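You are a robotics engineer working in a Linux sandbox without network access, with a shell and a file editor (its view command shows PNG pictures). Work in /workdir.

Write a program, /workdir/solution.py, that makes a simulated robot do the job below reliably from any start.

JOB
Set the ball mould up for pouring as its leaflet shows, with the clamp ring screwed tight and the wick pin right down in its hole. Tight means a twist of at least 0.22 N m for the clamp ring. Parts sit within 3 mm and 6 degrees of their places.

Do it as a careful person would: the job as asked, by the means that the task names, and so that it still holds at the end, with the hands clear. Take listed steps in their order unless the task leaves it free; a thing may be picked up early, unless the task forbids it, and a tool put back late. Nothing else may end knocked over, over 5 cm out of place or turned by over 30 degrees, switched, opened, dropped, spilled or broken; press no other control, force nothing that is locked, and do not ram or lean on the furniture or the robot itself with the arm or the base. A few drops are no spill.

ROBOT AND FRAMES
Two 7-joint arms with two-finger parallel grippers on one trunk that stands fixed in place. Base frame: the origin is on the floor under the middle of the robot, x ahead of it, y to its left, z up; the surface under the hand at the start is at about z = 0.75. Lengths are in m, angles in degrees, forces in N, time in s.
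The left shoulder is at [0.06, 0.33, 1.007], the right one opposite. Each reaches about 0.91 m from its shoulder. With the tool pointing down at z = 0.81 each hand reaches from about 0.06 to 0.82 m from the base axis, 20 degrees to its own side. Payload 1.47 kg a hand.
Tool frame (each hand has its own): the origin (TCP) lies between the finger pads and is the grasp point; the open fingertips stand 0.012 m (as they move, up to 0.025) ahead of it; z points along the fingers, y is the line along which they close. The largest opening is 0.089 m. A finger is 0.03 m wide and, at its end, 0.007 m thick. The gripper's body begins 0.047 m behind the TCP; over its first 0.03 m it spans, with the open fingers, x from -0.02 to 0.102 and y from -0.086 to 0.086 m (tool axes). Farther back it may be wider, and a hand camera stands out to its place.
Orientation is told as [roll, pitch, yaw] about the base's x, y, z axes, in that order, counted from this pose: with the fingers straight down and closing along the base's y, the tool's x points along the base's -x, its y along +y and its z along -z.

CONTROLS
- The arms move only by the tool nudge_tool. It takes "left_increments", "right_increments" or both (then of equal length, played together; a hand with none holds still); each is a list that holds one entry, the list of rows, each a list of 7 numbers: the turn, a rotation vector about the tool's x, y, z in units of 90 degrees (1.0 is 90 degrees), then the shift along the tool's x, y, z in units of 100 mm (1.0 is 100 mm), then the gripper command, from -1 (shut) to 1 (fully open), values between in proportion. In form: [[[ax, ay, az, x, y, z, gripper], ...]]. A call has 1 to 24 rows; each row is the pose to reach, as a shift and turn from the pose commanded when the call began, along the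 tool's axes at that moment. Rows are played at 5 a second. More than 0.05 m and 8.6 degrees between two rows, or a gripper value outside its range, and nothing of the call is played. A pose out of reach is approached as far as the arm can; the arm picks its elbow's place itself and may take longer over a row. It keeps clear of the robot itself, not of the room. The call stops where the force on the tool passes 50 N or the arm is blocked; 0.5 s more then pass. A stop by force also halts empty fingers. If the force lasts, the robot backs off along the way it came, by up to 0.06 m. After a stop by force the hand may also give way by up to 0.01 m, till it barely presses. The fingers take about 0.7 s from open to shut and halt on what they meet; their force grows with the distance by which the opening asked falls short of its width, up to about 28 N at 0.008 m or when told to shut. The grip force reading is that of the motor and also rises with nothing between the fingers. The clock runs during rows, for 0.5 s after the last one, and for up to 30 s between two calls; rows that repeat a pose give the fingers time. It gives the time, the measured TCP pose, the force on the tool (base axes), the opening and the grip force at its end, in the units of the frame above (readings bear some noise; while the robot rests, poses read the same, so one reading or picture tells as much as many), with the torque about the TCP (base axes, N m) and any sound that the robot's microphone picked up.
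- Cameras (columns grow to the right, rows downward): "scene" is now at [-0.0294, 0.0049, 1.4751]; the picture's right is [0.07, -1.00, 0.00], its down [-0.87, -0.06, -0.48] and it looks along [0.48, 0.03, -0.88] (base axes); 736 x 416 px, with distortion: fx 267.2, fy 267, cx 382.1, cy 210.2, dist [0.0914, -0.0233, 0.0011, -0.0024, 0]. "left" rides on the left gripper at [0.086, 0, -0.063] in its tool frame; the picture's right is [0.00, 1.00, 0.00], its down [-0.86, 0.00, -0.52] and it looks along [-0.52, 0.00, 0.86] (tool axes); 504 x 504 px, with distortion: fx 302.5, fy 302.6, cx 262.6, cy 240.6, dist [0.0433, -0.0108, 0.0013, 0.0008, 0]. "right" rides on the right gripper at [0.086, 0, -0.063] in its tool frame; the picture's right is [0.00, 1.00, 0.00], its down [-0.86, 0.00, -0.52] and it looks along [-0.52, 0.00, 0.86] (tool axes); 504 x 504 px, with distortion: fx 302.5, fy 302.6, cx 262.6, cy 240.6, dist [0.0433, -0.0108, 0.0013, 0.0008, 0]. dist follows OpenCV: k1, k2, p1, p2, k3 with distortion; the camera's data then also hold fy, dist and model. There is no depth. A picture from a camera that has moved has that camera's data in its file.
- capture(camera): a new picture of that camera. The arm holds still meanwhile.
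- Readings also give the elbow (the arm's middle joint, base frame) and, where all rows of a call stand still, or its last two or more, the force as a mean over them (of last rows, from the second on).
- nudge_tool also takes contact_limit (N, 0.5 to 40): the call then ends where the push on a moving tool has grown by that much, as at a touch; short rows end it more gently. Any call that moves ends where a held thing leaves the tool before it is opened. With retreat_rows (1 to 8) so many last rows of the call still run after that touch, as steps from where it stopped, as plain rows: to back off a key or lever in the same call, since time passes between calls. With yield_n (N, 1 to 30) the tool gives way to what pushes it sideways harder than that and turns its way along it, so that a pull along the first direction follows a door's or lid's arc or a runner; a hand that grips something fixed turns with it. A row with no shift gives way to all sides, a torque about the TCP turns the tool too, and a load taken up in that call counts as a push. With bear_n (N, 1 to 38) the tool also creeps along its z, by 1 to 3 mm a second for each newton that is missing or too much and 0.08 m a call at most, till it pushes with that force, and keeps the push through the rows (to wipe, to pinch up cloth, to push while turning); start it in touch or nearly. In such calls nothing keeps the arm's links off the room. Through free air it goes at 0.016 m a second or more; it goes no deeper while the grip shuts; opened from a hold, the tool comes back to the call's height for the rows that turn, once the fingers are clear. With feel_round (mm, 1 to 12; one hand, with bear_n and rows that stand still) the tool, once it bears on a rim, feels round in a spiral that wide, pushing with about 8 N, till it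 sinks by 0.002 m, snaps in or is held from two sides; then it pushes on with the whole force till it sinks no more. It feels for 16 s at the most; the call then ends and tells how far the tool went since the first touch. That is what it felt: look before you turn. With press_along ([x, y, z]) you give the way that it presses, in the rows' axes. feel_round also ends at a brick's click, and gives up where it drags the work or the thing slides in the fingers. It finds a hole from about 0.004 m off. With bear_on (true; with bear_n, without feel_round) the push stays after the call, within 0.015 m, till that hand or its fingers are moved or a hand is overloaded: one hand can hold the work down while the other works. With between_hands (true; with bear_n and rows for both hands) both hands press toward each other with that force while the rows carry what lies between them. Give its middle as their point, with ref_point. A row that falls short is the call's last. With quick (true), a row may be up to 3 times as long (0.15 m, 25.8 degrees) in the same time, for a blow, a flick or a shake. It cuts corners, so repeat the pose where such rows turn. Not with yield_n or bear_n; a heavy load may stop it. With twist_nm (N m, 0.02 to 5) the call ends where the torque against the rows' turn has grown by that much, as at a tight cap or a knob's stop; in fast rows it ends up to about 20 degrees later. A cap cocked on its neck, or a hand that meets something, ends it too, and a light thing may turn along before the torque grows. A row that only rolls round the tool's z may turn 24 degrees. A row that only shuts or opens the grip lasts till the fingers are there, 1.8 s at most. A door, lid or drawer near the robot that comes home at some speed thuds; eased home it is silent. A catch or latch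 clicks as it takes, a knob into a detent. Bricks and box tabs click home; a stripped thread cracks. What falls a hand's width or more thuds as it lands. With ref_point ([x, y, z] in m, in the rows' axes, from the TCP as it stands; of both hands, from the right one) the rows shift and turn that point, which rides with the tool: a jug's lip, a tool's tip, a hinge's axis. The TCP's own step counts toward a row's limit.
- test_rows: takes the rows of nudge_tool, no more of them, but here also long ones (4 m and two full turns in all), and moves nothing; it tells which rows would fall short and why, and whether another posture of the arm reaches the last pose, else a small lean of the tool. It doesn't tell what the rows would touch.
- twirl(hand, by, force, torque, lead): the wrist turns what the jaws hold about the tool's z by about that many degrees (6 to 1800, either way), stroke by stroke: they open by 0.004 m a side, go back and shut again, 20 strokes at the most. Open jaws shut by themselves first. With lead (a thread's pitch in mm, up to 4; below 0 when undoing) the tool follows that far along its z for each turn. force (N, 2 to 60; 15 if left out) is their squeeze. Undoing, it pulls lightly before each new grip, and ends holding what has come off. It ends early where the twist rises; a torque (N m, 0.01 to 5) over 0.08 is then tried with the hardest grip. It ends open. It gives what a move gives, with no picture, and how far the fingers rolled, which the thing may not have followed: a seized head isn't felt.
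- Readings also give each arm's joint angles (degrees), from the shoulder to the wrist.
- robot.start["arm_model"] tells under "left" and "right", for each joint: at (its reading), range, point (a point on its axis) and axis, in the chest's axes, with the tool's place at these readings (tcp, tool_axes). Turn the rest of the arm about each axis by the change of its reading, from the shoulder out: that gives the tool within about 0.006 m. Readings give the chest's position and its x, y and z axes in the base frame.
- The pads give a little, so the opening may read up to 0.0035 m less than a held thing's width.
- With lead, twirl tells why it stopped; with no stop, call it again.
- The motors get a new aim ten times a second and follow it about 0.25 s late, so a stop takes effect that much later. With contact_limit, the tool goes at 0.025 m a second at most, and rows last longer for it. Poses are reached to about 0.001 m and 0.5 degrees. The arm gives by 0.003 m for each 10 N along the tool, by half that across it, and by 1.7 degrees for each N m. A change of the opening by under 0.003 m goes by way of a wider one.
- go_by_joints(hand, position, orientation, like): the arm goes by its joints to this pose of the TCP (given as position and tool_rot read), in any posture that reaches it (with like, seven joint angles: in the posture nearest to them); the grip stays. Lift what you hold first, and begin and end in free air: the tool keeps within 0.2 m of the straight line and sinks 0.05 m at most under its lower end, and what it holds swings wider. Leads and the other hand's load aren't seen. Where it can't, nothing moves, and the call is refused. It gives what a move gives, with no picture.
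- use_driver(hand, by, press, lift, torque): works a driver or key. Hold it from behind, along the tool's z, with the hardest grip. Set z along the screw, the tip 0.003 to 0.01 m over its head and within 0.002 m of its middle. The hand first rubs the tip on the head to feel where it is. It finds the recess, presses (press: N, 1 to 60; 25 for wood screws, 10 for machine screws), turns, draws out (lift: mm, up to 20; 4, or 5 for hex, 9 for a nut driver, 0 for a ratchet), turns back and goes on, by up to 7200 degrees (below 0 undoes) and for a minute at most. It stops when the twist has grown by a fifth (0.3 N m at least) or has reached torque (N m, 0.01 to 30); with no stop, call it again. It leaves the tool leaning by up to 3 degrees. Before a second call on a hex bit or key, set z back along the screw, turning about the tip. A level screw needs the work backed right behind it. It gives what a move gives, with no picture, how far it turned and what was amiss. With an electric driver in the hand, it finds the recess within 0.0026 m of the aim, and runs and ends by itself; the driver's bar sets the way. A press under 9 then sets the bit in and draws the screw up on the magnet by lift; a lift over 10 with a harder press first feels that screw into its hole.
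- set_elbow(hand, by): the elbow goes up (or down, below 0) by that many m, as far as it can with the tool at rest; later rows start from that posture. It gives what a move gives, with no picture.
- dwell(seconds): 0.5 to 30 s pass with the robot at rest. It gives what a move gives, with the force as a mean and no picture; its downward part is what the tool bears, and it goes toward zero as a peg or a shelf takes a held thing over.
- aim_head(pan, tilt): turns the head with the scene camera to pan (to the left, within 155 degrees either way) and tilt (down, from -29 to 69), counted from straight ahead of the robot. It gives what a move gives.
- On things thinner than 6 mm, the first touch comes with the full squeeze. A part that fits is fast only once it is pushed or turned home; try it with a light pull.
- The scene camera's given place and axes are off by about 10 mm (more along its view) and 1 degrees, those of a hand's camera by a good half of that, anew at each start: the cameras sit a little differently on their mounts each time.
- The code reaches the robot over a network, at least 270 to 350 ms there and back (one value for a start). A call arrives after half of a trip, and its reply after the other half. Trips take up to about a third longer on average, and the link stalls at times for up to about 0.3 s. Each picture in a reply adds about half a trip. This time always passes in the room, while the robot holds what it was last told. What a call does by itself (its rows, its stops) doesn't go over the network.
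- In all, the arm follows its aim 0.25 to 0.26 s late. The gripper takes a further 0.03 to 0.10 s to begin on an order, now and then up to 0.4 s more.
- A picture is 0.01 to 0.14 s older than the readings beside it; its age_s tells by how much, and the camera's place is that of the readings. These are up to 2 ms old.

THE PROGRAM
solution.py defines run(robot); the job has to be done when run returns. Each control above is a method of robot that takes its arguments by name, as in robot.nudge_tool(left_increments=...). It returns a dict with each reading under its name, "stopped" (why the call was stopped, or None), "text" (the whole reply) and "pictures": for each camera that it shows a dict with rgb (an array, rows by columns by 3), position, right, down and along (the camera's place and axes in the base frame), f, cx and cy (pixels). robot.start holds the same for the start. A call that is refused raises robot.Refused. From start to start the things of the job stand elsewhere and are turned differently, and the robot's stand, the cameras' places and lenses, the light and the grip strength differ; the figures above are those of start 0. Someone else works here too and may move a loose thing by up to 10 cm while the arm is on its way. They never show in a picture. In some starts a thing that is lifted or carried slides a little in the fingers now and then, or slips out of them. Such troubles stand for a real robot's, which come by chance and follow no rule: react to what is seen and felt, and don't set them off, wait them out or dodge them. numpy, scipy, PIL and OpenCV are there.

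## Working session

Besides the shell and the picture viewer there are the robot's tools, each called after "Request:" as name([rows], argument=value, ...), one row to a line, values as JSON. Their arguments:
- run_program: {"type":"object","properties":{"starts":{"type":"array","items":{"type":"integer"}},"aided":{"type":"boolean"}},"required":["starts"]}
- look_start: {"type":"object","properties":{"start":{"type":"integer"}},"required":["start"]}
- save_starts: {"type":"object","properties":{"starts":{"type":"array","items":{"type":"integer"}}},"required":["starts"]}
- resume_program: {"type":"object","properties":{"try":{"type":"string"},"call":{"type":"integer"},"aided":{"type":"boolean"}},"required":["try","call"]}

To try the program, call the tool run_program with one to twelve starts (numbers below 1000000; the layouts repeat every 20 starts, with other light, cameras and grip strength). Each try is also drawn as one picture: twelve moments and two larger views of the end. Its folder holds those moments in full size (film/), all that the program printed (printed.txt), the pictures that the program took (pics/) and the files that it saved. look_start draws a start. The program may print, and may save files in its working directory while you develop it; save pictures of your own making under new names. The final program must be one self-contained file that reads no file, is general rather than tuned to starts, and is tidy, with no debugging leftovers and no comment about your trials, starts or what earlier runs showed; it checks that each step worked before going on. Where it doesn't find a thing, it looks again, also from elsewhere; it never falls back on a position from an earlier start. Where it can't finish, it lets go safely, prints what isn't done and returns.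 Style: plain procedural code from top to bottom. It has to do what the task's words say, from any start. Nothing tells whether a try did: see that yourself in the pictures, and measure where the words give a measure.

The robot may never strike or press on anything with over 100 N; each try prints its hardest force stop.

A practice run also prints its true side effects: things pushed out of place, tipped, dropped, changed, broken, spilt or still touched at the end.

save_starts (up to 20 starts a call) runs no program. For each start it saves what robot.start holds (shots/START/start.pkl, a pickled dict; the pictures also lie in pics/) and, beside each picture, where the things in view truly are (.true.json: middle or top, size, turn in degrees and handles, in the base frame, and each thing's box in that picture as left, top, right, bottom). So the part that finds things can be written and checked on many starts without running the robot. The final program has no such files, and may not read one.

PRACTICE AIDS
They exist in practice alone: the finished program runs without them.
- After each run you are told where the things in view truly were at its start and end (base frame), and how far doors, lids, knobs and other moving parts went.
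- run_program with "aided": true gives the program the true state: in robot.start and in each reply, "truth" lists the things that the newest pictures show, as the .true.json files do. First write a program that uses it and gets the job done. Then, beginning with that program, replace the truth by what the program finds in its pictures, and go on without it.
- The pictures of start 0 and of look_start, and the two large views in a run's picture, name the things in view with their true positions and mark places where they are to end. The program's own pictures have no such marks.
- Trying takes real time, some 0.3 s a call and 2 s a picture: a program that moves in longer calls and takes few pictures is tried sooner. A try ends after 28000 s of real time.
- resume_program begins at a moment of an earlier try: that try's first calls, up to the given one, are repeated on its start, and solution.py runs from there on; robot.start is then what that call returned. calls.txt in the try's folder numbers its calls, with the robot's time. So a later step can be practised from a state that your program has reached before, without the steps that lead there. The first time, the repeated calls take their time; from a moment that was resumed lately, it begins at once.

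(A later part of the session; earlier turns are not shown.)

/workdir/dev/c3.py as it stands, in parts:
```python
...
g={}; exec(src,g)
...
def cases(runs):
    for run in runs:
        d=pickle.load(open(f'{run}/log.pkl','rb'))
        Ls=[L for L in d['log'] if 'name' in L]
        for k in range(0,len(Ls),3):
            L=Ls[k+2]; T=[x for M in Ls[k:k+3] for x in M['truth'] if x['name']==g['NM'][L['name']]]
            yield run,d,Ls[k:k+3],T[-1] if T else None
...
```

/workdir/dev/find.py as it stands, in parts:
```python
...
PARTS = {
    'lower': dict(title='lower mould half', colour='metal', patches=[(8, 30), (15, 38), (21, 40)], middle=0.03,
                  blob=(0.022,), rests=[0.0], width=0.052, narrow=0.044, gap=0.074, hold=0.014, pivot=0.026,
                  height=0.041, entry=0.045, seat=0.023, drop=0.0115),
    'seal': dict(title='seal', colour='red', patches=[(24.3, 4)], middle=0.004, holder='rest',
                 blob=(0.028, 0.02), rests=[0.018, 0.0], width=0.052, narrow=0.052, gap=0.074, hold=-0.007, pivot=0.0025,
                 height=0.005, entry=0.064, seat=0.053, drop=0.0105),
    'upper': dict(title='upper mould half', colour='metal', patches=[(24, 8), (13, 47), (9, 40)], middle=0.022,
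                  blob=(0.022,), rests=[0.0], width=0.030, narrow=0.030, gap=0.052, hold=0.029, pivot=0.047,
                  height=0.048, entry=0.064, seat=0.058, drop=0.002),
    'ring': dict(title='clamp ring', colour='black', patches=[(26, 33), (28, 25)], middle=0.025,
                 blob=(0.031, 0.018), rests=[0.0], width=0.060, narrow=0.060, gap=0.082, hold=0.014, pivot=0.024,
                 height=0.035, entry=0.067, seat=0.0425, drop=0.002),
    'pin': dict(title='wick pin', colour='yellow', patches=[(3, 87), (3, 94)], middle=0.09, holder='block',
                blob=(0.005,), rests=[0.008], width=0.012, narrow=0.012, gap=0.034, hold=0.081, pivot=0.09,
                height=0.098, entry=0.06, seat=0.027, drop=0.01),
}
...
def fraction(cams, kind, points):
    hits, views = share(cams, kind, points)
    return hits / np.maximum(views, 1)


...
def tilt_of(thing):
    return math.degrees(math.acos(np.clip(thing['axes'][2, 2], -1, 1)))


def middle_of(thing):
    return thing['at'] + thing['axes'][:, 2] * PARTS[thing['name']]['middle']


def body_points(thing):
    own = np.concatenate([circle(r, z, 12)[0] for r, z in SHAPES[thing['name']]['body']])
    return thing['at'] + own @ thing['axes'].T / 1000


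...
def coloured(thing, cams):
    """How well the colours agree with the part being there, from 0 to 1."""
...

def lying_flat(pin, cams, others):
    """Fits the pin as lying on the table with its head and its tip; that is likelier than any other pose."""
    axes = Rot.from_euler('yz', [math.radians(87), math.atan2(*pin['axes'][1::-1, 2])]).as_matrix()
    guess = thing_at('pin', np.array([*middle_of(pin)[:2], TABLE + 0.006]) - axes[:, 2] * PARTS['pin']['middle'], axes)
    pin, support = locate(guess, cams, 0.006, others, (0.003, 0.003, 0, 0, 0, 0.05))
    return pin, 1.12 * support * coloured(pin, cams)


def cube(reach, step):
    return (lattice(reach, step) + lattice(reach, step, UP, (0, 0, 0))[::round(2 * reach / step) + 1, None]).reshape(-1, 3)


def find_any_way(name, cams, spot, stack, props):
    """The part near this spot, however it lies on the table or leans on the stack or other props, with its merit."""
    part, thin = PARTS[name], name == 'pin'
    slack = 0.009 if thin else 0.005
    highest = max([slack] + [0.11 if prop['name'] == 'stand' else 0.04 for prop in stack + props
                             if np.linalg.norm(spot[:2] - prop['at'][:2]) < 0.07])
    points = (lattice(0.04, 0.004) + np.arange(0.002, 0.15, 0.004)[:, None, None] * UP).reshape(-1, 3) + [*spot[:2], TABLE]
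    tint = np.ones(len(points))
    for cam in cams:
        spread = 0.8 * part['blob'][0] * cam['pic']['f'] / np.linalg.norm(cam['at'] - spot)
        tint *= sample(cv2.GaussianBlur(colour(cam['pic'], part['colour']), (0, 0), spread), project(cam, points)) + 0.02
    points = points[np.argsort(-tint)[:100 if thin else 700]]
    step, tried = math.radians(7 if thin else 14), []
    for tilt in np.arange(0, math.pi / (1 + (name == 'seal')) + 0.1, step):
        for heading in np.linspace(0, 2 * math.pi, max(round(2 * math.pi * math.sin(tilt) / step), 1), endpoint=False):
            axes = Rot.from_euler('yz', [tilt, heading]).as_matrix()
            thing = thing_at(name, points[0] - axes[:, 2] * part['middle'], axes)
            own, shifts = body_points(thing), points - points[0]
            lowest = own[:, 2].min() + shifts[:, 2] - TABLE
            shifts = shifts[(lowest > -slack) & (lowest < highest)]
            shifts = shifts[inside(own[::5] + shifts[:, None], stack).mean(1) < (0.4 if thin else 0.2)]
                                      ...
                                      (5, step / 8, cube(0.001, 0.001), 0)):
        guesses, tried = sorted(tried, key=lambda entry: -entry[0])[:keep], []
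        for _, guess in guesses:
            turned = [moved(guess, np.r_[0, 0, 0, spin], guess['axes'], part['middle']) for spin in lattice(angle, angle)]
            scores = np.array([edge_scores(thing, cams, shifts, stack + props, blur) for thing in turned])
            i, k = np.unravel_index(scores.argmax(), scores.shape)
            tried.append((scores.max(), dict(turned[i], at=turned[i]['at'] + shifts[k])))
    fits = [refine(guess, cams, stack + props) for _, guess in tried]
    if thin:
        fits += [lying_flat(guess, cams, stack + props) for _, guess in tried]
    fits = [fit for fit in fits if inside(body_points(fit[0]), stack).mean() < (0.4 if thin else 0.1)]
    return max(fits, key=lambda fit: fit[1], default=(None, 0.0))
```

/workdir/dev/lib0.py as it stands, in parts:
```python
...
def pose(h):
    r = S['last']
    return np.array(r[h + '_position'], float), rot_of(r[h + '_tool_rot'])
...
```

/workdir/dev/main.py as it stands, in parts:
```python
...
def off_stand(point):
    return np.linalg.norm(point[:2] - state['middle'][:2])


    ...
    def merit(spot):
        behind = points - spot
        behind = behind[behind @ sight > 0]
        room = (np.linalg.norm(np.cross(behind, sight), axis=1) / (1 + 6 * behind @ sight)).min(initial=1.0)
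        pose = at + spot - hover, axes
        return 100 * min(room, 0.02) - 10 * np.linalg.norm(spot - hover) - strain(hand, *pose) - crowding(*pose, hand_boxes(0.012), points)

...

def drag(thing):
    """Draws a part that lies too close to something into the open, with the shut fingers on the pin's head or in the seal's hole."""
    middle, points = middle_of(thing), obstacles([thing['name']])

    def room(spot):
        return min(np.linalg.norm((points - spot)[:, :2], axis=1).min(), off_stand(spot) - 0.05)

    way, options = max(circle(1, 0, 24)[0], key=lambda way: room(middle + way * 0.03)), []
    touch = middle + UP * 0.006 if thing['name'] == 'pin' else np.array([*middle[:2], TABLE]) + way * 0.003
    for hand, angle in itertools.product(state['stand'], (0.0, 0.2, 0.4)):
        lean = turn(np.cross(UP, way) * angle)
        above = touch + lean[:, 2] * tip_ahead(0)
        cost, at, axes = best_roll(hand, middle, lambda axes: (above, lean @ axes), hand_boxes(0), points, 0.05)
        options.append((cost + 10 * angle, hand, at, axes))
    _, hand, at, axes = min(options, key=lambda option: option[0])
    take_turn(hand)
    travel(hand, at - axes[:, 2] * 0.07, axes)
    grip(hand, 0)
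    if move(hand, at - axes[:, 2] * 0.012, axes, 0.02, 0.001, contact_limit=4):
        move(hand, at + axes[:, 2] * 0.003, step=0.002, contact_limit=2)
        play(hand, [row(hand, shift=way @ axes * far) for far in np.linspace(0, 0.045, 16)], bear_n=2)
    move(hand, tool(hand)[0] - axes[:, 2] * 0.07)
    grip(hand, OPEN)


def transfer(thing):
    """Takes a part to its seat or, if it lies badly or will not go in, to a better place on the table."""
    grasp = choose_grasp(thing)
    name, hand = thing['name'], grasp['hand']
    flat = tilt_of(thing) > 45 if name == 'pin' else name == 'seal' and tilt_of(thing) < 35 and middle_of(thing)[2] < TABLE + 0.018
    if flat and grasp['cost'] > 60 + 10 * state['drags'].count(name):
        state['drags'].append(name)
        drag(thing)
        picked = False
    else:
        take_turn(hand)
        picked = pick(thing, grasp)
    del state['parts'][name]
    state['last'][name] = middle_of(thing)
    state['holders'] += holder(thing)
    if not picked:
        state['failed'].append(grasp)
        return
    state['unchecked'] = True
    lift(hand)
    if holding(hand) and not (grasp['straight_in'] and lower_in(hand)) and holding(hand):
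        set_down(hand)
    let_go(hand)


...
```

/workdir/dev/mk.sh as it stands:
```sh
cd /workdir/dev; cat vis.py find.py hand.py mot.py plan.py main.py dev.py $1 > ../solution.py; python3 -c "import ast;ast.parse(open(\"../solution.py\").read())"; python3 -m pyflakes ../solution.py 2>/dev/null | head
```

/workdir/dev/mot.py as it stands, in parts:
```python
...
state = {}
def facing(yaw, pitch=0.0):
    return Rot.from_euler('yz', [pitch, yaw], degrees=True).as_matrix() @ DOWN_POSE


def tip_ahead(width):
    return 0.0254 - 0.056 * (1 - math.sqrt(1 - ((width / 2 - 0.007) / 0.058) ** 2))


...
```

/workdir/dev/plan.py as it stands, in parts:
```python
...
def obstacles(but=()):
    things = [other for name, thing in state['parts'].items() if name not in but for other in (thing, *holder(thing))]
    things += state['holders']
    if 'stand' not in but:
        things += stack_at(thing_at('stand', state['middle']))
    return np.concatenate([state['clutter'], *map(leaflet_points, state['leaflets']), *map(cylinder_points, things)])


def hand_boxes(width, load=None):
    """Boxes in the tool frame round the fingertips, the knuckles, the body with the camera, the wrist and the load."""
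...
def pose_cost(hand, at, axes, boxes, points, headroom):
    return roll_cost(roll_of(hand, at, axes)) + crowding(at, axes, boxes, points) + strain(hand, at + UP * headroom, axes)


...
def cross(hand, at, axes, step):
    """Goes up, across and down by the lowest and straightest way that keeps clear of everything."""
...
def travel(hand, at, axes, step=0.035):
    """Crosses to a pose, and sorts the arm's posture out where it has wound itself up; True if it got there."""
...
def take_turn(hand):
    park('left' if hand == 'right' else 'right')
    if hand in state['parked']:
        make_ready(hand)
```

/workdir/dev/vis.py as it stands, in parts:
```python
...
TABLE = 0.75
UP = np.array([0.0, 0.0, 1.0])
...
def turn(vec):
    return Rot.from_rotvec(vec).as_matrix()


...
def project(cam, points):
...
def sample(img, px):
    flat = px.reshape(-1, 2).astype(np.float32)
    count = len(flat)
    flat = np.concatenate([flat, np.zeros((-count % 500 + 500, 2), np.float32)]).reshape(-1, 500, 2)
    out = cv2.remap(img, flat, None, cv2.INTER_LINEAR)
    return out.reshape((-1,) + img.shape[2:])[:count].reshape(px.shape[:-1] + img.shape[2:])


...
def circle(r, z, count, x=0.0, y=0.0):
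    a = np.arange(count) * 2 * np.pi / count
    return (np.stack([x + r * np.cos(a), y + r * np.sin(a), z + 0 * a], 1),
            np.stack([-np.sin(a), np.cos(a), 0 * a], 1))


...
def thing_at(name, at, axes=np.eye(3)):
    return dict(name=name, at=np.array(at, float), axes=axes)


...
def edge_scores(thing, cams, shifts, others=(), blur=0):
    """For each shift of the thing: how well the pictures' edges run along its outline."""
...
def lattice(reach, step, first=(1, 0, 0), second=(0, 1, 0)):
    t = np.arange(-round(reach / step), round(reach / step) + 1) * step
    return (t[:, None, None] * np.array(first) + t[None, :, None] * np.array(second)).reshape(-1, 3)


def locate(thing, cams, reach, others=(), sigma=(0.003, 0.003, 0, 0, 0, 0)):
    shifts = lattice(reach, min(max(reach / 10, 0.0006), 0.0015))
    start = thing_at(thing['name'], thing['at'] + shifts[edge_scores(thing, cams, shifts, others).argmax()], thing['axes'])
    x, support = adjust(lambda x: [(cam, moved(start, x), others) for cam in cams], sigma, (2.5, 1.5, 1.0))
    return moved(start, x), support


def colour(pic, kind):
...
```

```bash
cd /workdir/dev; cat > c4.py <<'E'
from c3 import *
import collections
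sel=sys.argv[1].split(',')
seen=set(); n=0; bad=0; tt=0
for run,d,Ls,T in cases(sorted(glob.glob('../runs/01[4-9]_*')+glob.glob('../runs/02*_*'))):
    L=Ls[2]; name=L['name']
    if name not in sel or not T: continue
    c=np.array(T['centre'])
    dist=np.linalg.norm(c[:2]-L['spot'][:2])
    if dist>(0.075 if name=='pin' else 0.035): continue
    if T['tilt']<4 and (np.linalg.norm(c[:2]-d['state']['middle'][:2])<0.004 or name!='seal'): continue
    key=(run,name,tuple(np.round(c,2)))
    if key in seen: continue
    seen.add(key)
    g['state'].update(d['state'],reading={'time_s':0},failed=[],fitted=L['fitted'])
    cams=[g['camera'](L['pic'],L['mount']) for L in Ls]
    t0=time.time()
    t,m=g['find_any_way'](name,cams,L['spot'],g['stack_at'](g['state']['stand'][L['hand']]),g['state']['holders'])
    t0=time.time()-t0; tt+=t0
    e=np.linalg.norm(t['at']+t['axes'][:,2]*g['PARTS'][name]['height']/2-c)*1e3 if t else 999
    ok=e<5 and m>0.42; n+=1; bad+=not ok
    if not ok or len(sys.argv)>2: print(run[8:],L['t'],name,'d%.0f'%(dist*1e3),'tilt',T['tilt'],'z',c[2],'->','%.0f'%g['tilt_of'](t) if t else None,'err %.0f merit %.2f t %.1f'%(e,m,t0),'' if ok else 'BAD',flush=True)
print(n,'cases',bad,'bad, time',tt/n)
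E
(python3 c4.py lower,upper,ring,seal v > /tmp/a1.txt & python3 c4.py pin > /tmp/a2.txt; wait); cat /tmp/a1.txt /tmp/a2.txt
```

```text
014_start3 305.7 seal d21 tilt 90 z 0.776 -> 90 err 1 merit 0.84 t 9.9 
014_start3 368.8 seal d1 tilt 180 z 0.752 -> 0 err 1 merit 0.93 t 12.5 
014_start3 450.1 seal d1 tilt 180 z 0.806 -> None err 999 merit 0.00 t 13.3 BAD
014_start7 263.1 seal d0 tilt 0 z 0.752 -> 1 err 2 merit 0.88 t 11.1 
015_start6 274.9 seal d1 tilt 180 z 0.752 -> 0 err 1 merit 0.76 t 11.3 
015_start6 433.4 seal d0 tilt 180 z 0.752 -> 0 err 1 merit 0.81 t 10.8 
015_start6 507.0 seal d1 tilt 180 z 0.806 -> None err 999 merit 0.00 t 10.2 BAD
015_start9 346.0 seal d0 tilt 180 z 0.752 -> 0 err 1 merit 0.93 t 10.6 
015_start9 420.0 seal d0 tilt 180 z 0.806 -> None err 999 merit 0.00 t 11.9 BAD
016_start6 207.2 seal d8 tilt 13 z 0.758 -> 13 err 1 merit 0.64 t 12.7 
016_start6 751.6 seal d2 tilt 12 z 0.758 -> 12 err 0 merit 0.68 t 11.9 
016_start6 817.6 seal d2 tilt 0 z 0.752 -> 0 err 1 merit 0.80 t 9.9 
017_start11 154.7 lower d4 tilt 18 z 0.807 -> 18 err 1 merit 0.74 t 18.4 
017_start11 468.1 upper d7 tilt 106 z 0.771 -> 105 err 1 merit 0.73 t 15.0 
017_start8 398.1 upper d9 tilt 106 z 0.771 -> 105 err 1 merit 0.73 t 16.6 
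017_start8 484.1 upper d7 tilt 105 z 0.77 -> 105 err 1 merit 0.71 t 15.4 
017_start8 696.6 ring d6 tilt 19 z 0.837 -> 19 err 1 merit 0.78 t 13.3 
018_start0 284.5 seal d29 tilt 10 z 0.757 -> 10 err 1 merit 0.79 t 8.5 
018_start0 362.8 seal d1 tilt 0 z 0.752 -> 0 err 2 merit 0.91 t 9.2 
018_start0 452.3 seal d1 tilt 0 z 0.752 -> 0 err 1 merit 0.89 t 8.7 
018_start10 189.9 lower d13 tilt 79 z 0.775 -> None err 999 merit 0.00 t 0.2 BAD
018_start13 220.1 lower d10 tilt 79 z 0.775 -> 164 err 4 merit 0.30 t 10.4 BAD
22 cases 5 bad, time 11.452713056044145
014_start4 582.6 pin d38 tilt 101 z 0.765 -> 58 err 57 merit 0.12 t 21.3 BAD
015_start5 463.2 pin d27 tilt 87 z 0.754 -> 47 err 63 merit 0.17 t 22.2 BAD
015_start9 696.5 pin d44 tilt 87 z 0.754 -> 40 err 129 merit 0.05 t 9.7 BAD
015_start9 799.2 pin d59 tilt 87 z 0.754 -> 54 err 16 merit 0.16 t 15.3 BAD
016_start12 765.9 pin d17 tilt 87 z 0.754 -> 61 err 25 merit 0.25 t 14.2 BAD
016_start4 960.8 pin d56 tilt 87 z 0.754 -> 75 err 112 merit 0.07 t 16.4 BAD
016_start5 461.2 pin d41 tilt 87 z 0.754 -> 39 err 37 merit 0.25 t 15.7 BAD
016_start5 621.4 pin d48 tilt 87 z 0.754 -> 38 err 66 merit 0.24 t 17.8 BAD
016_start6 1169.2 pin d41 tilt 87 z 0.754 -> 151 err 42 merit 0.06 t 15.2 BAD
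016_start6 1298.2 pin d23 tilt 87 z 0.754 -> 87 err 8 merit 0.65 t 15.6 BAD
35 cases 10 bad, time 15.66360775402614
```

```bash
cd /workdir/dev; python3 - <<'E'
s=open('find.py').read()
a=s.index('def find_any_way'); b=s.index('    step, tried = math.radians(7 if thin')
new='''def tinted_points(name, cams, spot, top):
    """Points over a spot, up to this height, that have the part's colour in all views: the best of each level."""
    part, levels = PARTS[name], np.arange(0.002, top, 0.004)[:, None, None] * UP
    points = lattice(0.04, 0.004) + levels + [*spot[:2], TABLE]
    tint = np.ones(points.shape[:2])
    for cam in cams:
        spread = 0.8 * part['blob'][0] * cam['pic']['f'] / np.linalg.norm(cam['at'] - spot)
        tint *= sample(cv2.GaussianBlur(colour(cam['pic'], part['colour']), (0, 0), spread), project(cam, points)) + 0.02
    if name == 'pin':
        return points[tint >= np.sort(tint, None)[-100]]
    return points[(tint >= np.sort(tint)[:, -200, None] * (levels[:, 0, 2:] < 0.032) + np.sort(tint, None)[-600] * (levels[:, 0, 2:] >= 0.032))]


def find_any_way(name, cams, spot, stack, props):
    """The part near this spot, however it lies on the table or leans on the stack or other props, with its merit."""
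    part, thin = PARTS[name], name == 'pin'
    slack = 0.009 if thin else 0.004
    near = [prop for prop in stack + props if np.linalg.norm(spot[:2] - prop['at'][:2]) < 0.07]
    highest = slack + max([0.0] + [body_points(prop)[:, 2].max() - TABLE for prop in near])
    points = tinted_points(name, cams, spot, max(highest, 0.06 * thin * bool(near)) + (0.1 if thin and near else 0.034))
'''
s=s[:a]+new+s[b:]
open('find.py','w').write(s)
E
grep -n "def find_any_way" -A 22 find.py | tail -17
```

```text
267-    points = tinted_points(name, cams, spot, max(highest, 0.06 * thin * bool(near)) + (0.1 if thin and near else 0.034))
268-    step, tried = math.radians(7 if thin else 14), []
269-    for tilt in np.arange(0, math.pi / (1 + (name == 'seal')) + 0.1, step):
270-        for heading in np.linspace(0, 2 * math.pi, max(round(2 * math.pi * math.sin(tilt) / step), 1), endpoint=False):
271-            axes = Rot.from_euler('yz', [tilt, heading]).as_matrix()
272-            thing = thing_at(name, points[0] - axes[:, 2] * part['middle'], axes)
273-            own, shifts = body_points(thing), points - points[0]
274-            lowest = own[:, 2].min() + shifts[:, 2] - TABLE
275-            shifts = shifts[(lowest > -slack) & (lowest < highest)]
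276-            shifts = shifts[inside(own[::5] + shifts[:, None], stack).mean(1) < (0.4 if thin else 0.2)]
277-            if len(shifts):
278-                scores = edge_scores(thing, cams, shifts, blur=2.5)
279-                tried.append((scores.max(), dict(thing, at=thing['at'] + shifts[scores.argmax()])))
280-    for keep, angle, shifts, blur in ((16, step / 2, cube(0.004, 0.002), 1.2), (8, step / 4, cube(0.002, 0.001), 0.6),
281-                                      (5, step / 8, cube(0.001, 0.001), 0)):
282-        guesses, tried = sorted(tried, key=lambda entry: -entry[0])[:keep], []
283-        for _, guess in guesses:
```

```bash
cd /workdir/dev; python3 - <<'E'
s=open('find.py').read()
a=s.index('def tinted_points'); b=s.index('    step, tried = math.radians(7 if thin')
new='''def tinted_points(name, cams, spot, top):
    """Points over a spot, up to this height, that have the part's colour in all views."""
    part, heights = PARTS[name], np.arange(0.002, top, 0.004)
    points = lattice(0.04, 0.004) + heights[:, None, None] * UP + [*spot[:2], TABLE]
    tint = np.ones(points.shape[:2])
    for cam in cams:
        spread = 0.8 * part['blob'][0] * cam['pic']['f'] / np.linalg.norm(cam['at'] - spot)
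        tint *= sample(cv2.GaussianBlur(colour(cam['pic'], part['colour']), (0, 0), spread), project(cam, points)) + 0.02
    if name == 'pin':
        return points[tint >= np.sort(tint, None)[-100]]
    best_of_level = tint >= np.sort(tint)[:, -200, None]
    return points[best_of_level & (heights[:, None] < 0.034) | (tint >= np.sort(tint, None)[-600])]


def find_any_way(name, cams, spot, stack, props):
    """The part near this spot, however it lies on the table or leans on the stack or other props, with its merit."""
    part, thin = PARTS[name], name == 'pin'
    slack = 0.009 if thin else 0.004
    near = [prop for prop in stack + props if np.linalg.norm(spot[:2] - prop['at'][:2]) < 0.07]
    highest = slack + max([0.0] + [body_points(prop)[:, 2].max() - TABLE for prop in near])
    points = tinted_points(name, cams, spot, min(highest + (0.1 if thin else 0.034), 0.15))
'''
s=s[:a]+new+s[b:]
open('find.py','w').write(s)
E
(python3 c4.py lower,upper,ring,seal v > /tmp/a1.txt & python3 c4.py pin > /tmp/a2.txt; wait); cat /tmp/a1.txt /tmp/a2.txt
```

```text
Still running in the background as job /tmp/bash_jobs.1000/907847d6fa2d (pid 25198).
```

```bash
cat /tmp/a1.txt /tmp/a2.txt
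```

```text
014_start3 305.7 seal d21 tilt 90 z 0.776 -> 90 err 1 merit 0.84 t 11.9 
014_start3 368.8 seal d1 tilt 180 z 0.752 -> 0 err 1 merit 0.93 t 12.0 
014_start3 450.1 seal d1 tilt 180 z 0.806 -> None err 999 merit 0.00 t 11.2 BAD
014_start7 263.1 seal d0 tilt 0 z 0.752 -> 1 err 2 merit 0.88 t 11.7 
015_start6 274.9 seal d1 tilt 180 z 0.752 -> 0 err 1 merit 0.76 t 12.3 
015_start6 433.4 seal d0 tilt 180 z 0.752 -> 0 err 1 merit 0.81 t 12.5 
015_start6 507.0 seal d1 tilt 180 z 0.806 -> None err 999 merit 0.00 t 11.8 BAD
015_start9 346.0 seal d0 tilt 180 z 0.752 -> 0 err 1 merit 0.93 t 11.0 
015_start9 420.0 seal d0 tilt 180 z 0.806 -> None err 999 merit 0.00 t 9.0 BAD
016_start6 207.2 seal d8 tilt 13 z 0.758 -> 13 err 1 merit 0.64 t 11.4 
016_start6 751.6 seal d2 tilt 12 z 0.758 -> 12 err 0 merit 0.68 t 10.5 
016_start6 817.6 seal d2 tilt 0 z 0.752 -> 0 err 1 merit 0.82 t 11.7 
017_start11 154.7 lower d4 tilt 18 z 0.807 -> 18 err 1 merit 0.74 t 20.0 
017_start11 468.1 upper d7 tilt 106 z 0.771 -> 105 err 1 merit 0.73 t 22.3 
017_start8 398.1 upper d9 tilt 106 z 0.771 -> 105 err 1 merit 0.73 t 19.0 
017_start8 484.1 upper d7 tilt 105 z 0.77 -> 107 err 1 merit 0.65 t 17.5 
017_start8 696.6 ring d6 tilt 19 z 0.837 -> 19 err 1 merit 0.78 t 18.4 
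018_start0 284.5 seal d29 tilt 10 z 0.757 -> 10 err 1 merit 0.79 t 11.8 
018_start0 362.8 seal d1 tilt 0 z 0.752 -> 0 err 2 merit 0.91 t 10.0 
018_start0 452.3 seal d1 tilt 0 z 0.752 -> 0 err 1 merit 0.89 t 11.6 
018_start10 189.9 lower d13 tilt 79 z 0.775 -> 168 err 3 merit 0.25 t 14.5 BAD
018_start13 220.1 lower d10 tilt 79 z 0.775 -> 170 err 43 merit 0.13 t 14.0 BAD
22 cases 5 bad, time 13.464481256224893
014_start4 582.6 pin d38 tilt 101 z 0.765 -> 30 err 33 merit 0.21 t 20.6 BAD
015_start5 463.2 pin d27 tilt 87 z 0.754 -> 47 err 63 merit 0.17 t 21.3 BAD
015_start9 696.5 pin d44 tilt 87 z 0.754 -> 25 err 52 merit 0.13 t 13.4 BAD
015_start9 799.2 pin d59 tilt 87 z 0.754 -> 54 err 16 merit 0.16 t 21.2 BAD
016_start12 765.9 pin d17 tilt 87 z 0.754 -> 61 err 25 merit 0.25 t 20.7 BAD
016_start4 960.8 pin d56 tilt 87 z 0.754 -> 75 err 112 merit 0.07 t 24.2 BAD
016_start5 461.2 pin d41 tilt 87 z 0.754 -> 39 err 37 merit 0.25 t 25.7 BAD
016_start5 621.4 pin d48 tilt 87 z 0.754 -> 38 err 66 merit 0.24 t 26.2 BAD
016_start6 1169.2 pin d41 tilt 87 z 0.754 -> 50 err 48 merit 0.12 t 34.7 BAD
016_start6 1298.2 pin d23 tilt 87 z 0.754 -> 87 err 8 merit 0.65 t 34.5 BAD
35 cases 10 bad, time 20.036018807547432
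```

```bash
cd /workdir/dev; cp find.py old/find_tint.py; python3 - <<'E'
s=open('old/v12/find.py').read()
a=s.index('def lying_flat'); b=s.index('def cube')
new='''def find_lying(name, cams, spot, others):
    """The part on its side on the table near this spot, with its merit; that is likelier than any other tilted pose."""
    part, tried = PARTS[name], []
    for heading in np.radians(np.arange(0, 360, 3 if name == 'pin' else 6)):
        axes = Rot.from_euler('yz', [math.radians(part['lies']), heading]).as_matrix()
        thing = thing_at(name, spot - axes[:, 2] * part['middle'], axes)
        thing['at'][2] += TABLE - body_points(thing)[:, 2].min()
        shifts = lattice(0.05, 0.002)
        shifts = shifts[fraction(cams, part['colour'], middle_of(thing) + shifts) > 0.6]
        if len(shifts):
            scores = edge_scores(thing, cams, shifts, others, 1.2)
            tried.append((scores.max(), dict(thing, at=thing['at'] + shifts[scores.argmax()])))
    fits = [locate(guess, cams, 0.002, others, (0.003, 0.003, 0, 0, 0, 0.05))
            for _, guess in sorted(tried, key=lambda entry: -entry[0])[:8]]
    return [(thing, 1.12 * support * coloured(thing, cams)) for thing, support in fits]


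'''
s=s[:a]+new+s[b:]
s=s.replace('''    if thin:
        fits += [lying_flat(guess, cams, stack + props) for _, guess in tried]
''','''    fits += find_lying(name, cams, spot, stack + props)
''')
s=s.replace("height=0.041, entry","lies=79, height=0.041, entry").replace("height=0.005, entry","lies=90, height=0.005, entry").replace("height=0.048, entry","lies=105.5, height=0.048, entry").replace("height=0.035, entry","lies=90, height=0.035, entry").replace("height=0.098, entry","lies=87, height=0.098, entry")
s=s.replace('''    highest = max([slack] + [0.11 if prop['name'] == 'stand' else 0.04 for prop in stack + props
                             if np.linalg.norm(spot[:2] - prop['at'][:2]) < 0.07])
    points = (lattice(0.04, 0.004) + np.arange(0.002, 0.15, 0.004)[:, None, None] * UP).reshape(-1, 3) + [*spot[:2], TABLE]
''','''    near = [prop for prop in stack + props if np.linalg.norm(spot[:2] - prop['at'][:2]) < 0.07]
    highest = slack + max([0.0] + [body_points(prop)[:, 2].max() - TABLE for prop in near])
    heights = np.arange(0.002, min(highest + (0.1 if thin else 0.034), 0.15), 0.004)
    points = (lattice(0.04, 0.004) + heights[:, None, None] * UP).reshape(-1, 3) + [*spot[:2], TABLE]
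''')
open('find.py','w').write(s)
E
cat > c5.py <<'E'
from c3 import *
sel=sys.argv[1].split(',')
seen=set(); n=0; bad=0; tt=0
for run,d,Ls,T in cases(sorted(glob.glob('../runs/01[4-9]_*')+glob.glob('../runs/02*_*'))):
    L=Ls[2]; name=L['name']
    if name not in sel or not T: continue
    c=np.array(T['centre'])
    dist=np.linalg.norm(c[:2]-L['spot'][:2])
    if dist>(0.075 if name=='pin' else 0.045) or not 60<T['tilt']<120: continue
    key=(run,name,tuple(np.round(c,2)),round(dist,2))
    if key in seen: continue
    seen.add(key)
    g['state'].update(d['state'],reading={'time_s':0},failed=[],fitted=L['fitted'])
    cams=[g['camera'](L['pic'],L['mount']) for L in Ls]
    t0=time.time()
    t,m=max(g['find_lying'](name,cams,L['spot'],g['stack_at'](g['state']['stand'][L['hand']])+g['state']['holders']),key=lambda f:f[1],default=(None,0))
    t0=time.time()-t0; tt+=t0
    e=np.linalg.norm(t['at']+t['axes'][:,2]*g['PARTS'][name]['height']/2-c)*1e3 if t else 999
    ok=e<5 and m>0.42; n+=1; bad+=not ok
    print(run[8:],L['t'],name,'d%.0f'%(dist*1e3),'tilt',T['tilt'],'z',c[2],'->','%.0f'%g['tilt_of'](t) if t else None,'err %.0f merit %.2f t %.1f'%(e,m,t0),'' if ok else 'BAD',flush=True)
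print(n,'cases',bad,'bad, time',tt/n)
E
(python3 c5.py lower,upper,ring,seal v > /tmp/a1.txt & python3 c5.py pin > /tmp/a2.txt; wait); cat /tmp/a1.txt /tmp/a2.txt
```

```text
014_start3 305.7 seal d21 tilt 90 z 0.776 -> 90 err 1 merit 0.90 t 4.7 
017_start11 468.1 upper d7 tilt 106 z 0.771 -> 106 err 1 merit 0.77 t 7.5 
017_start8 398.1 upper d9 tilt 106 z 0.771 -> 106 err 1 merit 0.78 t 6.5 
017_start8 484.1 upper d7 tilt 105 z 0.77 -> 106 err 1 merit 0.76 t 6.7 
018_start10 189.9 lower d13 tilt 79 z 0.775 -> 79 err 1 merit 0.74 t 7.9 
018_start13 220.1 lower d10 tilt 79 z 0.775 -> 79 err 1 merit 0.85 t 4.8 
6 cases 0 bad, time 6.352931300799052
014_start3 751.7 pin d43 tilt 95 z 0.76 -> 87 err 6 merit 0.64 t 8.8 BAD
014_start4 582.6 pin d38 tilt 101 z 0.765 -> 87 err 60 merit 0.28 t 8.1 BAD
014_start7 673.0 pin d42 tilt 87 z 0.754 -> 87 err 0 merit 0.77 t 8.8 
015_start12 551.6 pin d42 tilt 87 z 0.754 -> 87 err 2 merit 0.74 t 9.0 
015_start12 609.9 pin d41 tilt 87 z 0.754 -> 87 err 1 merit 0.79 t 7.4 
015_start12 755.3 pin d43 tilt 87 z 0.754 -> 87 err 1 merit 0.74 t 8.1 
015_start12 878.1 pin d41 tilt 87 z 0.754 -> 87 err 1 merit 0.75 t 7.5 
015_start12 1002.8 pin d44 tilt 87 z 0.754 -> 87 err 1 merit 0.73 t 7.0 
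015_start12 1068.5 pin d44 tilt 87 z 0.754 -> 87 err 1 merit 0.75 t 7.6 
015_start5 463.2 pin d27 tilt 87 z 0.754 -> None err 999 merit 0.00 t 1.9 BAD
015_start5 498.4 pin d60 tilt 87 z 0.754 -> None err 999 merit 0.00 t 2.0 BAD
015_start5 539.9 pin d41 tilt 87 z 0.754 -> 87 err 0 merit 0.69 t 7.1 
015_start5 609.8 pin d12 tilt 87 z 0.754 -> 87 err 1 merit 0.76 t 7.7 
015_start5 676.0 pin d42 tilt 87 z 0.754 -> 87 err 2 merit 0.73 t 7.2 
015_start5 787.1 pin d43 tilt 87 z 0.754 -> 87 err 1 merit 0.80 t 8.4 
015_start5 1071.7 pin d41 tilt 87 z 0.754 -> 87 err 1 merit 0.80 t 8.7 
015_start5 1652.4 pin d42 tilt 87 z 0.754 -> 87 err 2 merit 0.79 t 8.2 
015_start6 771.3 pin d4 tilt 87 z 0.754 -> 87 err 1 merit 0.69 t 9.1 
015_start6 831.2 pin d41 tilt 87 z 0.754 -> 87 err 0 merit 0.61 t 8.5 
015_start6 899.7 pin d45 tilt 87 z 0.754 -> 87 err 1 merit 0.60 t 8.9 
015_start6 968.6 pin d43 tilt 87 z 0.754 -> 87 err 1 merit 0.59 t 9.4 
015_start6 1090.3 pin d43 tilt 87 z 0.754 -> 87 err 0 merit 0.78 t 7.7 
015_start6 1829.0 pin d43 tilt 95 z 0.76 -> 87 err 6 merit 0.71 t 8.1 BAD
015_start6 1897.8 pin d43 tilt 95 z 0.76 -> 87 err 6 merit 0.57 t 7.1 BAD
015_start6 1969.7 pin d43 tilt 95 z 0.76 -> 87 err 6 merit 0.56 t 7.1 BAD
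015_start9 696.5 pin d44 tilt 87 z 0.754 -> None err 999 merit 0.00 t 1.9 BAD
015_start9 799.2 pin d59 tilt 87 z 0.754 -> None err 999 merit 0.00 t 2.2 BAD
015_start9 878.0 pin d39 tilt 87 z 0.754 -> 87 err 1 merit 0.67 t 8.3 
016_start12 689.2 pin d35 tilt 86 z 0.753 -> 87 err 1 merit 0.64 t 7.7 
016_start12 765.9 pin d17 tilt 87 z 0.754 -> 87 err 5 merit 0.65 t 7.3 BAD
016_start12 807.7 pin d57 tilt 87 z 0.754 -> None err 999 merit 0.00 t 2.0 BAD
016_start12 855.0 pin d39 tilt 87 z 0.754 -> 87 err 1 merit 0.72 t 8.3 
016_start4 524.8 pin d41 tilt 87 z 0.754 -> 87 err 1 merit 0.59 t 8.0 
016_start4 644.7 pin d39 tilt 87 z 0.754 -> 87 err 1 merit 0.67 t 6.8 
016_start4 699.6 pin d28 tilt 87 z 0.754 -> 87 err 0 merit 0.62 t 8.8 
016_start4 756.4 pin d24 tilt 87 z 0.754 -> 87 err 1 merit 0.64 t 9.2 
016_start4 811.2 pin d32 tilt 87 z 0.754 -> 87 err 1 merit 0.51 t 8.5 
016_start4 874.8 pin d45 tilt 87 z 0.754 -> 87 err 1 merit 0.54 t 7.6 
016_start4 960.8 pin d56 tilt 87 z 0.754 -> None err 999 merit 0.00 t 1.9 BAD
016_start4 1049.0 pin d40 tilt 87 z 0.754 -> 87 err 2 merit 0.76 t 7.3 
016_start4 1126.4 pin d40 tilt 87 z 0.754 -> 87 err 1 merit 0.77 t 6.9 
016_start5 461.2 pin d41 tilt 87 z 0.754 -> None err 999 merit 0.00 t 1.7 BAD
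016_start5 621.4 pin d48 tilt 87 z 0.754 -> None err 999 merit 0.00 t 1.7 BAD
016_start5 671.0 pin d38 tilt 87 z 0.754 -> 87 err 0 merit 0.82 t 7.4 
016_start6 1169.2 pin d41 tilt 87 z 0.754 -> 87 err 29 merit 0.10 t 8.3 BAD
016_start6 1298.2 pin d23 tilt 87 z 0.754 -> None err 999 merit 0.00 t 2.0 BAD
46 cases 16 bad, time 6.809579719667849
```

```bash
cd /workdir/dev; cat > c6.py <<'E'
from c3 import *
for run,tm in (('018_start10',189.9),('018_start13',220.1)):
  for run,d,Ls,T in cases(['../runs/'+run]):
    L=Ls[2]; name=L['name']
    if L['t']!=tm: continue
    g['state'].update(d['state'],reading={'time_s':0},failed=[],fitted=L['fitted'])
    cams=[g['camera'](L['pic'],L['mount']) for L in Ls]
    t,m=max(g['find_lying'](name,cams,L['spot'],g['stack_at'](g['state']['stand'][L['hand']])+g['state']['holders']),key=lambda f:f[1],default=(None,0))
    for k in range(3):
        r=g['choose_grasp'](t); at,dep=g['grasp_point'](t,r['axes'],r['band']); print('  ',g['OUT'][-1][5:],'depth %.1f'%(dep*1e3),'clear %.1f'%(1e3*g['clearance'](at,r['axes'],g['hand_boxes'](r['band']['gap']),g['obstacles']([name])))); g['state']['failed'].append(r)
E
python3 c6.py
```

```text
   GRASP lower left [  30.1   11.9 -152.5] 0.03 cost 47 False depth 0.7 clear 7.6
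   GRASP lower left [  30.1   11.9 -152.5] 0.03 cost 74 False depth 0.7 clear 7.6
   GRASP lower left [  30.1   11.9 -152.5] 0.03 cost 101 False depth 0.7 clear 7.6
   GRASP lower right [  20.   -10.6 -102.3] 0.03 cost 23 False depth 8.4 clear 7.8
   GRASP lower right [ 21.4  23.2 -89.7] 0.03 cost 50 False depth 5.4 clear 5.4
   GRASP lower right [  20.   -10.6 -102.3] 0.03 cost 62 False depth 8.4 clear 7.8
```

```bash
cd /workdir/dev; python3 - <<'E'
s=open('main.py').read()
a=s.index('def drag(thing):'); b=s.index('    _, hand, at, axes = min(options, key=lambda option: option[0])\n    take_turn(hand)\n    travel(hand, at - axes')
new='''def drag(thing):
    """Draws a part that lies too close to something into the open: the shut fingers roll it, or hook into the flat seal."""
    middle, body, points = middle_of(thing), body_points(thing), obstacles([thing['name']])

    def room(spot):
        return min(np.linalg.norm((points - spot)[:, :2], axis=1).min(), off_stand(spot) - 0.05)

    way, options = max(circle(1, 0, 24)[0], key=lambda way: room(middle + way * 0.03)), []
    top = body[np.linalg.norm(body - middle, axis=1) < 0.04, 2].max()
    touch, yaws = np.array([*middle[:2], top]) - way * 0.01, (0, 180)
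    if tilt_of(thing) < 45:
        touch, yaws = np.array([*middle[:2], TABLE]) + way * 0.006, (90, 270)
    for hand, angle, yaw in itertools.product(state['stand'], (0.0, 0.15, 0.3), yaws):
        axes = turn(np.cross(UP, way) * angle) @ facing(math.degrees(math.atan2(way[1], way[0])) + yaw)
        at = touch - axes[:, 2] * tip_ahead(0)
        options.append((pose_cost(hand, at, axes, hand_boxes(0), points, 0.05) + 30 * angle, hand, at, axes))
'''
s=s[:a]+new+s[b:]
s=s.replace("""    flat = tilt_of(thing) > 45 if name == 'pin' else name == 'seal' and tilt_of(thing) < 35 and middle_of(thing)[2] < TABLE + 0.018
    if flat and""","""    height = middle_of(thing)[2] - TABLE
    lying = 45 < tilt_of(thing) < 135 and height < 0.04 or name == 'seal' and height < 0.018
    if lying and""")
open('main.py','w').write(s)
t=open('tr1.py').read()
open('tr1.py','w').write(t)
E
sh mk.sh tr1.py; sed -n '/^def drag/,/^def turn_ring/p' main.py
```

```text
def drag(thing):
    """Draws a part that lies too close to something into the open: the shut fingers roll it, or hook into the flat seal."""
    middle, body, points = middle_of(thing), body_points(thing), obstacles([thing['name']])

    def room(spot):
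        return min(np.linalg.norm((points - spot)[:, :2], axis=1).min(), off_stand(spot) - 0.05)

    way, options = max(circle(1, 0, 24)[0], key=lambda way: room(middle + way * 0.03)), []
    top = body[np.linalg.norm(body - middle, axis=1) < 0.04, 2].max()
    touch, yaws = np.array([*middle[:2], top]) - way * 0.01, (0, 180)
    if tilt_of(thing) < 45:
        touch, yaws = np.array([*middle[:2], TABLE]) + way * 0.006, (90, 270)
    for hand, angle, yaw in itertools.product(state['stand'], (0.0, 0.15, 0.3), yaws):
        axes = turn(np.cross(UP, way) * angle) @ facing(math.degrees(math.atan2(way[1], way[0])) + yaw)
        at = touch - axes[:, 2] * tip_ahead(0)
        options.append((pose_cost(hand, at, axes, hand_boxes(0), points, 0.05) + 30 * angle, hand, at, axes))
    _, hand, at, axes = min(options, key=lambda option: option[0])
    take_turn(hand)
    travel(hand, at - axes[:, 2] * 0.07, axes)
    grip(hand, 0)
    if move(hand, at - axes[:, 2] * 0.012, axes, 0.02, 0.001, contact_limit=4):
        move(hand, at + axes[:, 2] * 0.003, step=0.002, contact_limit=2)
        play(hand, [row(hand, shift=way @ axes * far) for far in np.linspace(0, 0.045, 16)], bear_n=2)
    move(hand, tool(hand)[0] - axes[:, 2] * 0.07)
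    grip(hand, OPEN)


def transfer(thing):
    """Takes a part to its seat or, if it lies badly or will not go in, to a better place on the table."""
    grasp = choose_grasp(thing)
    name, hand = thing['name'], grasp['hand']
    height = middle_of(thing)[2] - TABLE
    lying = 45 < tilt_of(thing) < 135 and height < 0.04 or name == 'seal' and height < 0.018
    if lying and grasp['cost'] > 60 + 10 * state['drags'].count(name):
        state['drags'].append(name)
        drag(thing)
        picked = False
    else:
        take_turn(hand)
        picked = pick(thing, grasp)
    del state['parts'][name]
    state['last'][name] = middle_of(thing)
    state['holders'] += holder(thing)
    if not picked:
        state['failed'].append(grasp)
        return
    state['unchecked'] = True
    lift(hand)
    if holding(hand) and not (grasp['straight_in'] and lower_in(hand)) and holding(hand):
        set_down(hand)
    let_go(hand)


def turn_ring(ring, by):
```

Request:
run_program(starts=[10,13,14,16], aided=true)

```text
start 10: the program ran to its end; ended at 1092 s after 421 calls; force stops 0; side effects: none; picture: runs/019_start10/film.png
truly, at the start (base frame, m): lower mould half middle [0.449, 0.045, 0.77], turned -173.0 degrees; upper mould half middle [0.492, -0.05, 0.774], turned 113.0 degrees; mould seal middle [0.711, 0.058, 0.77], turned 28.0 degrees; wick pin middle [0.416, -0.141, 0.807], turned 71.0 degrees; clamp ring middle [0.315, -0.063, 0.767], turned -125.0 degrees; pin block middle [0.416, -0.142, 0.767], turned -109.0 degrees; seal rest middle [0.711, 0.058, 0.761], turned 28.0 degrees; wooden star middle [0.753, 0.244, 0.808], turned -135.0 degrees; dish ring middle [0.311, -0.552, 0.768], turned -115.0 degrees; advent candle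 middle [0.81, 0.187, 0.808], turned 45.0 degrees; ring rest middle [0.311, -0.552, 0.757], turned -135.0 degrees; star block middle [0.781, 0.216, 0.765], turned -135.0 degrees
truly, at the end (base frame, m): lower mould half middle [0.58, -0.071, 0.793], turned 37.0 degrees; upper mould half middle [0.58, -0.071, 0.832], turned 136.0 degrees; wick pin middle [0.581, -0.07, 0.826], turned 68.0 degrees; clamp ring middle [0.58, -0.071, 0.803], turned 33.0 degrees; dish ring middle [0.311, -0.552, 0.768], turned -115.0 degrees; ring rest middle [0.311, -0.552, 0.757], turned -135.0 degrees; warmer leg middle [0.438, -0.608, 0.81], turned 45.0 degrees; warmer leg middle [0.403, -0.644, 0.81], turned 45.0 degrees; leg block middle [0.403, -0.644, 0.761], turned -135.0 degrees; pin block middle [0.417, -0.142, 0.767], turned -109.0 degrees
The mould is set up.

start 13: the program ran to its end; ended at 641 s after 196 calls; force stops 0; side effects: bm lower on the floor; picture: runs/019_start13/film.png
truly, at the start (base frame, m): lower mould half middle [0.499, 0.241, 0.77], turned 80.0 degrees; upper mould half middle [0.447, 0.013, 0.774], turned 78.0 degrees; mould seal middle [0.516, 0.142, 0.77], turned 58.0 degrees; wick pin middle [0.544, -0.161, 0.807], turned 112.0 degrees; clamp ring middle [0.4, -0.108, 0.767], turned -31.0 degrees; pin block middle [0.545, -0.161, 0.767], turned -68.0 degrees; wooden star middle [0.46, 0.355, 0.808], turned -90.0 degrees; advent candle middle [0.54, 0.355, 0.808], turned 90.0 degrees; star block middle [0.5, 0.355, 0.765], turned -90.0 degrees; seal rest middle [0.516, 0.142, 0.761], turned 58.0 degrees; candle cup middle [0.41, 0.492, 0.778], turned 90.0 degrees; candle cup middle [0.41, 0.544, 0.778], turned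 90.0 degrees; ball mould leaflet middle [0.775, 0.107, 0.883], turned -104.0 degrees
truly, at the end (base frame, m): upper mould half middle [0.447, 0.013, 0.774], turned 78.0 degrees; mould seal middle [0.516, 0.142, 0.77], turned 58.0 degrees; wick pin middle [0.544, -0.161, 0.807], turned 112.0 degrees; clamp ring middle [0.365, -0.132, 0.767], turned -32.0 degrees; wooden star middle [0.46, 0.355, 0.808], turned -90.0 degrees; candle cup middle [0.41, 0.492, 0.778], turned 90.0 degrees; candle cup middle [0.41, 0.544, 0.778], turned 90.0 degrees; advent candle middle [0.54, 0.355, 0.808], turned 90.0 degrees; candle cup middle [0.41, 0.596, 0.778], turned 90.0 degrees; cup block middle [0.41, 0.57, 0.761], turned -90.0 degrees; star block middle [0.5, 0.355, 0.765], turned -90.0 degrees; candle cup middle [0.41, 0.648, 0.778], turned 90.0 degrees; stepped holder middle [0.57, 0.57, 0.786], turned -90.0 degrees
Stopped: the lower mould half was not found.
Not fitted: lower mould half, seal, upper mould half, clamp ring, wick pin

start 14: the program ran to its end; ended at 1645 s after 656 calls; force stops 0; side effects: none; picture: runs/019_start14/film.png
truly, at the start (base frame, m): lower mould half middle [0.589, 0.121, 0.77], turned -118.0 degrees; upper mould half middle [0.434, -0.154, 0.774], turned 125.0 degrees; mould seal middle [0.439, 0.093, 0.77], turned 60.0 degrees; wick pin middle [0.522, -0.152, 0.807], turned 78.0 degrees; clamp ring middle [0.453, -0.252, 0.767], turned -93.0 degrees; pin block middle [0.523, -0.153, 0.767], turned -102.0 degrees; seal rest middle [0.439, 0.093, 0.761], turned 60.0 degrees; wooden star middle [0.41, 0.305, 0.808], turned -90.0 degrees; advent candle middle [0.49, 0.305, 0.808], turned 90.0 degrees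; star block middle [0.45, 0.305, 0.765], turned -90.0 degrees
truly, at the end (base frame, m): lower mould half middle [0.51, -0.04, 0.793], turned -125.0 degrees; upper mould half middle [0.51, -0.04, 0.832], turned 141.0 degrees; mould seal middle [0.51, -0.04, 0.805], turned 47.0 degrees; wick pin middle [0.51, -0.041, 0.826], turned 92.0 degrees; clamp ring middle [0.51, -0.04, 0.803], turned 24.0 degrees; wooden star middle [0.41, 0.305, 0.808], turned -90.0 degrees; candle cup middle [0.36, 0.442, 0.778], turned 90.0 degrees; candle cup middle [0.36, 0.494, 0.778], turned 90.0 degrees; candle cup middle [0.36, 0.546, 0.778], turned 90.0 degrees; cup block middle [0.36, 0.52, 0.761], turned -90.0 degrees; advent candle middle [0.49, 0.305, 0.808], turned 90.0 degrees; star block middle [0.45, 0.305, 0.765], turned -90.0 degrees; candle cup middle [0.36, 0.598, 0.778], turned 90.0 degrees; stepped holder middle [0.52, 0.52, 0.786], turned -90.0 degrees; advent candle middle [0.395, 0.735, 0.808], turned 90.0 degrees
The mould is set up.

start 16: the program ran to its end; ended at 946 s after 384 calls; force stops 0; side effects: none; picture: runs/019_start16/film.png
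truly, at the start (base frame, m): lower mould half middle [0.389, 0.134, 0.77], turned 57.0 degrees; upper mould half middle [0.648, 0.316, 0.774], turned -52.0 degrees; mould seal middle [0.534, 0.283, 0.77], turned 95.0 degrees; wick pin middle [0.603, -0.003, 0.807], turned 125.0 degrees; clamp ring middle [0.493, -0.046, 0.767], turned -93.0 degrees; advent candle middle [0.54, 0.455, 0.808], turned 90.0 degrees; wooden star middle [0.46, 0.455, 0.808], turned -90.0 degrees; seal rest middle [0.534, 0.283, 0.761], turned 95.0 degrees; star block middle [0.5, 0.455, 0.765], turned -90.0 degrees; candle cup middle [0.41, 0.592, 0.778], turned 90.0 degrees; stepped holder middle [0.57, 0.67, 0.786], turned -90.0 degrees; pin block middle [0.604, -0.003, 0.767], turned -55.0 degrees; candle cup middle [0.41, 0.644, 0.778], turned 90.0 degrees; ball mould leaflet middle [0.838, 0.093, 0.883], turned -84.0 degrees; candle stairs leaflet middle [0.789, 0.67, 0.883], turned -90.0 degrees; cup block middle [0.41, 0.67, 0.761], turned -90.0 degrees
truly, at the end (base frame, m): lower mould half middle [0.56, 0.11, 0.793], turned 82.0 degrees; upper mould half middle [0.56, 0.11, 0.832], turned -74.0 degrees; wick pin middle [0.562, 0.11, 0.826], turned 133.0 degrees; clamp ring middle [0.56, 0.11, 0.803], turned -1.0 degrees; wooden star middle [0.46, 0.455, 0.808], turned -90.0 degrees; candle cup middle [0.41, 0.592, 0.778], turned 90.0 degrees; advent candle middle [0.54, 0.455, 0.808], turned 90.0 degrees; star block middle [0.5, 0.455, 0.765], turned -90.0 degrees; candle cup middle [0.41, 0.644, 0.778], turned 90.0 degrees; seal rest middle [0.535, 0.282, 0.761], turned 95.0 degrees; cup block middle [0.41, 0.67, 0.761], turned -90.0 degrees; candle cup middle [0.41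, 0.696, 0.778], turned 90.0 degrees
The mould is set up.
```

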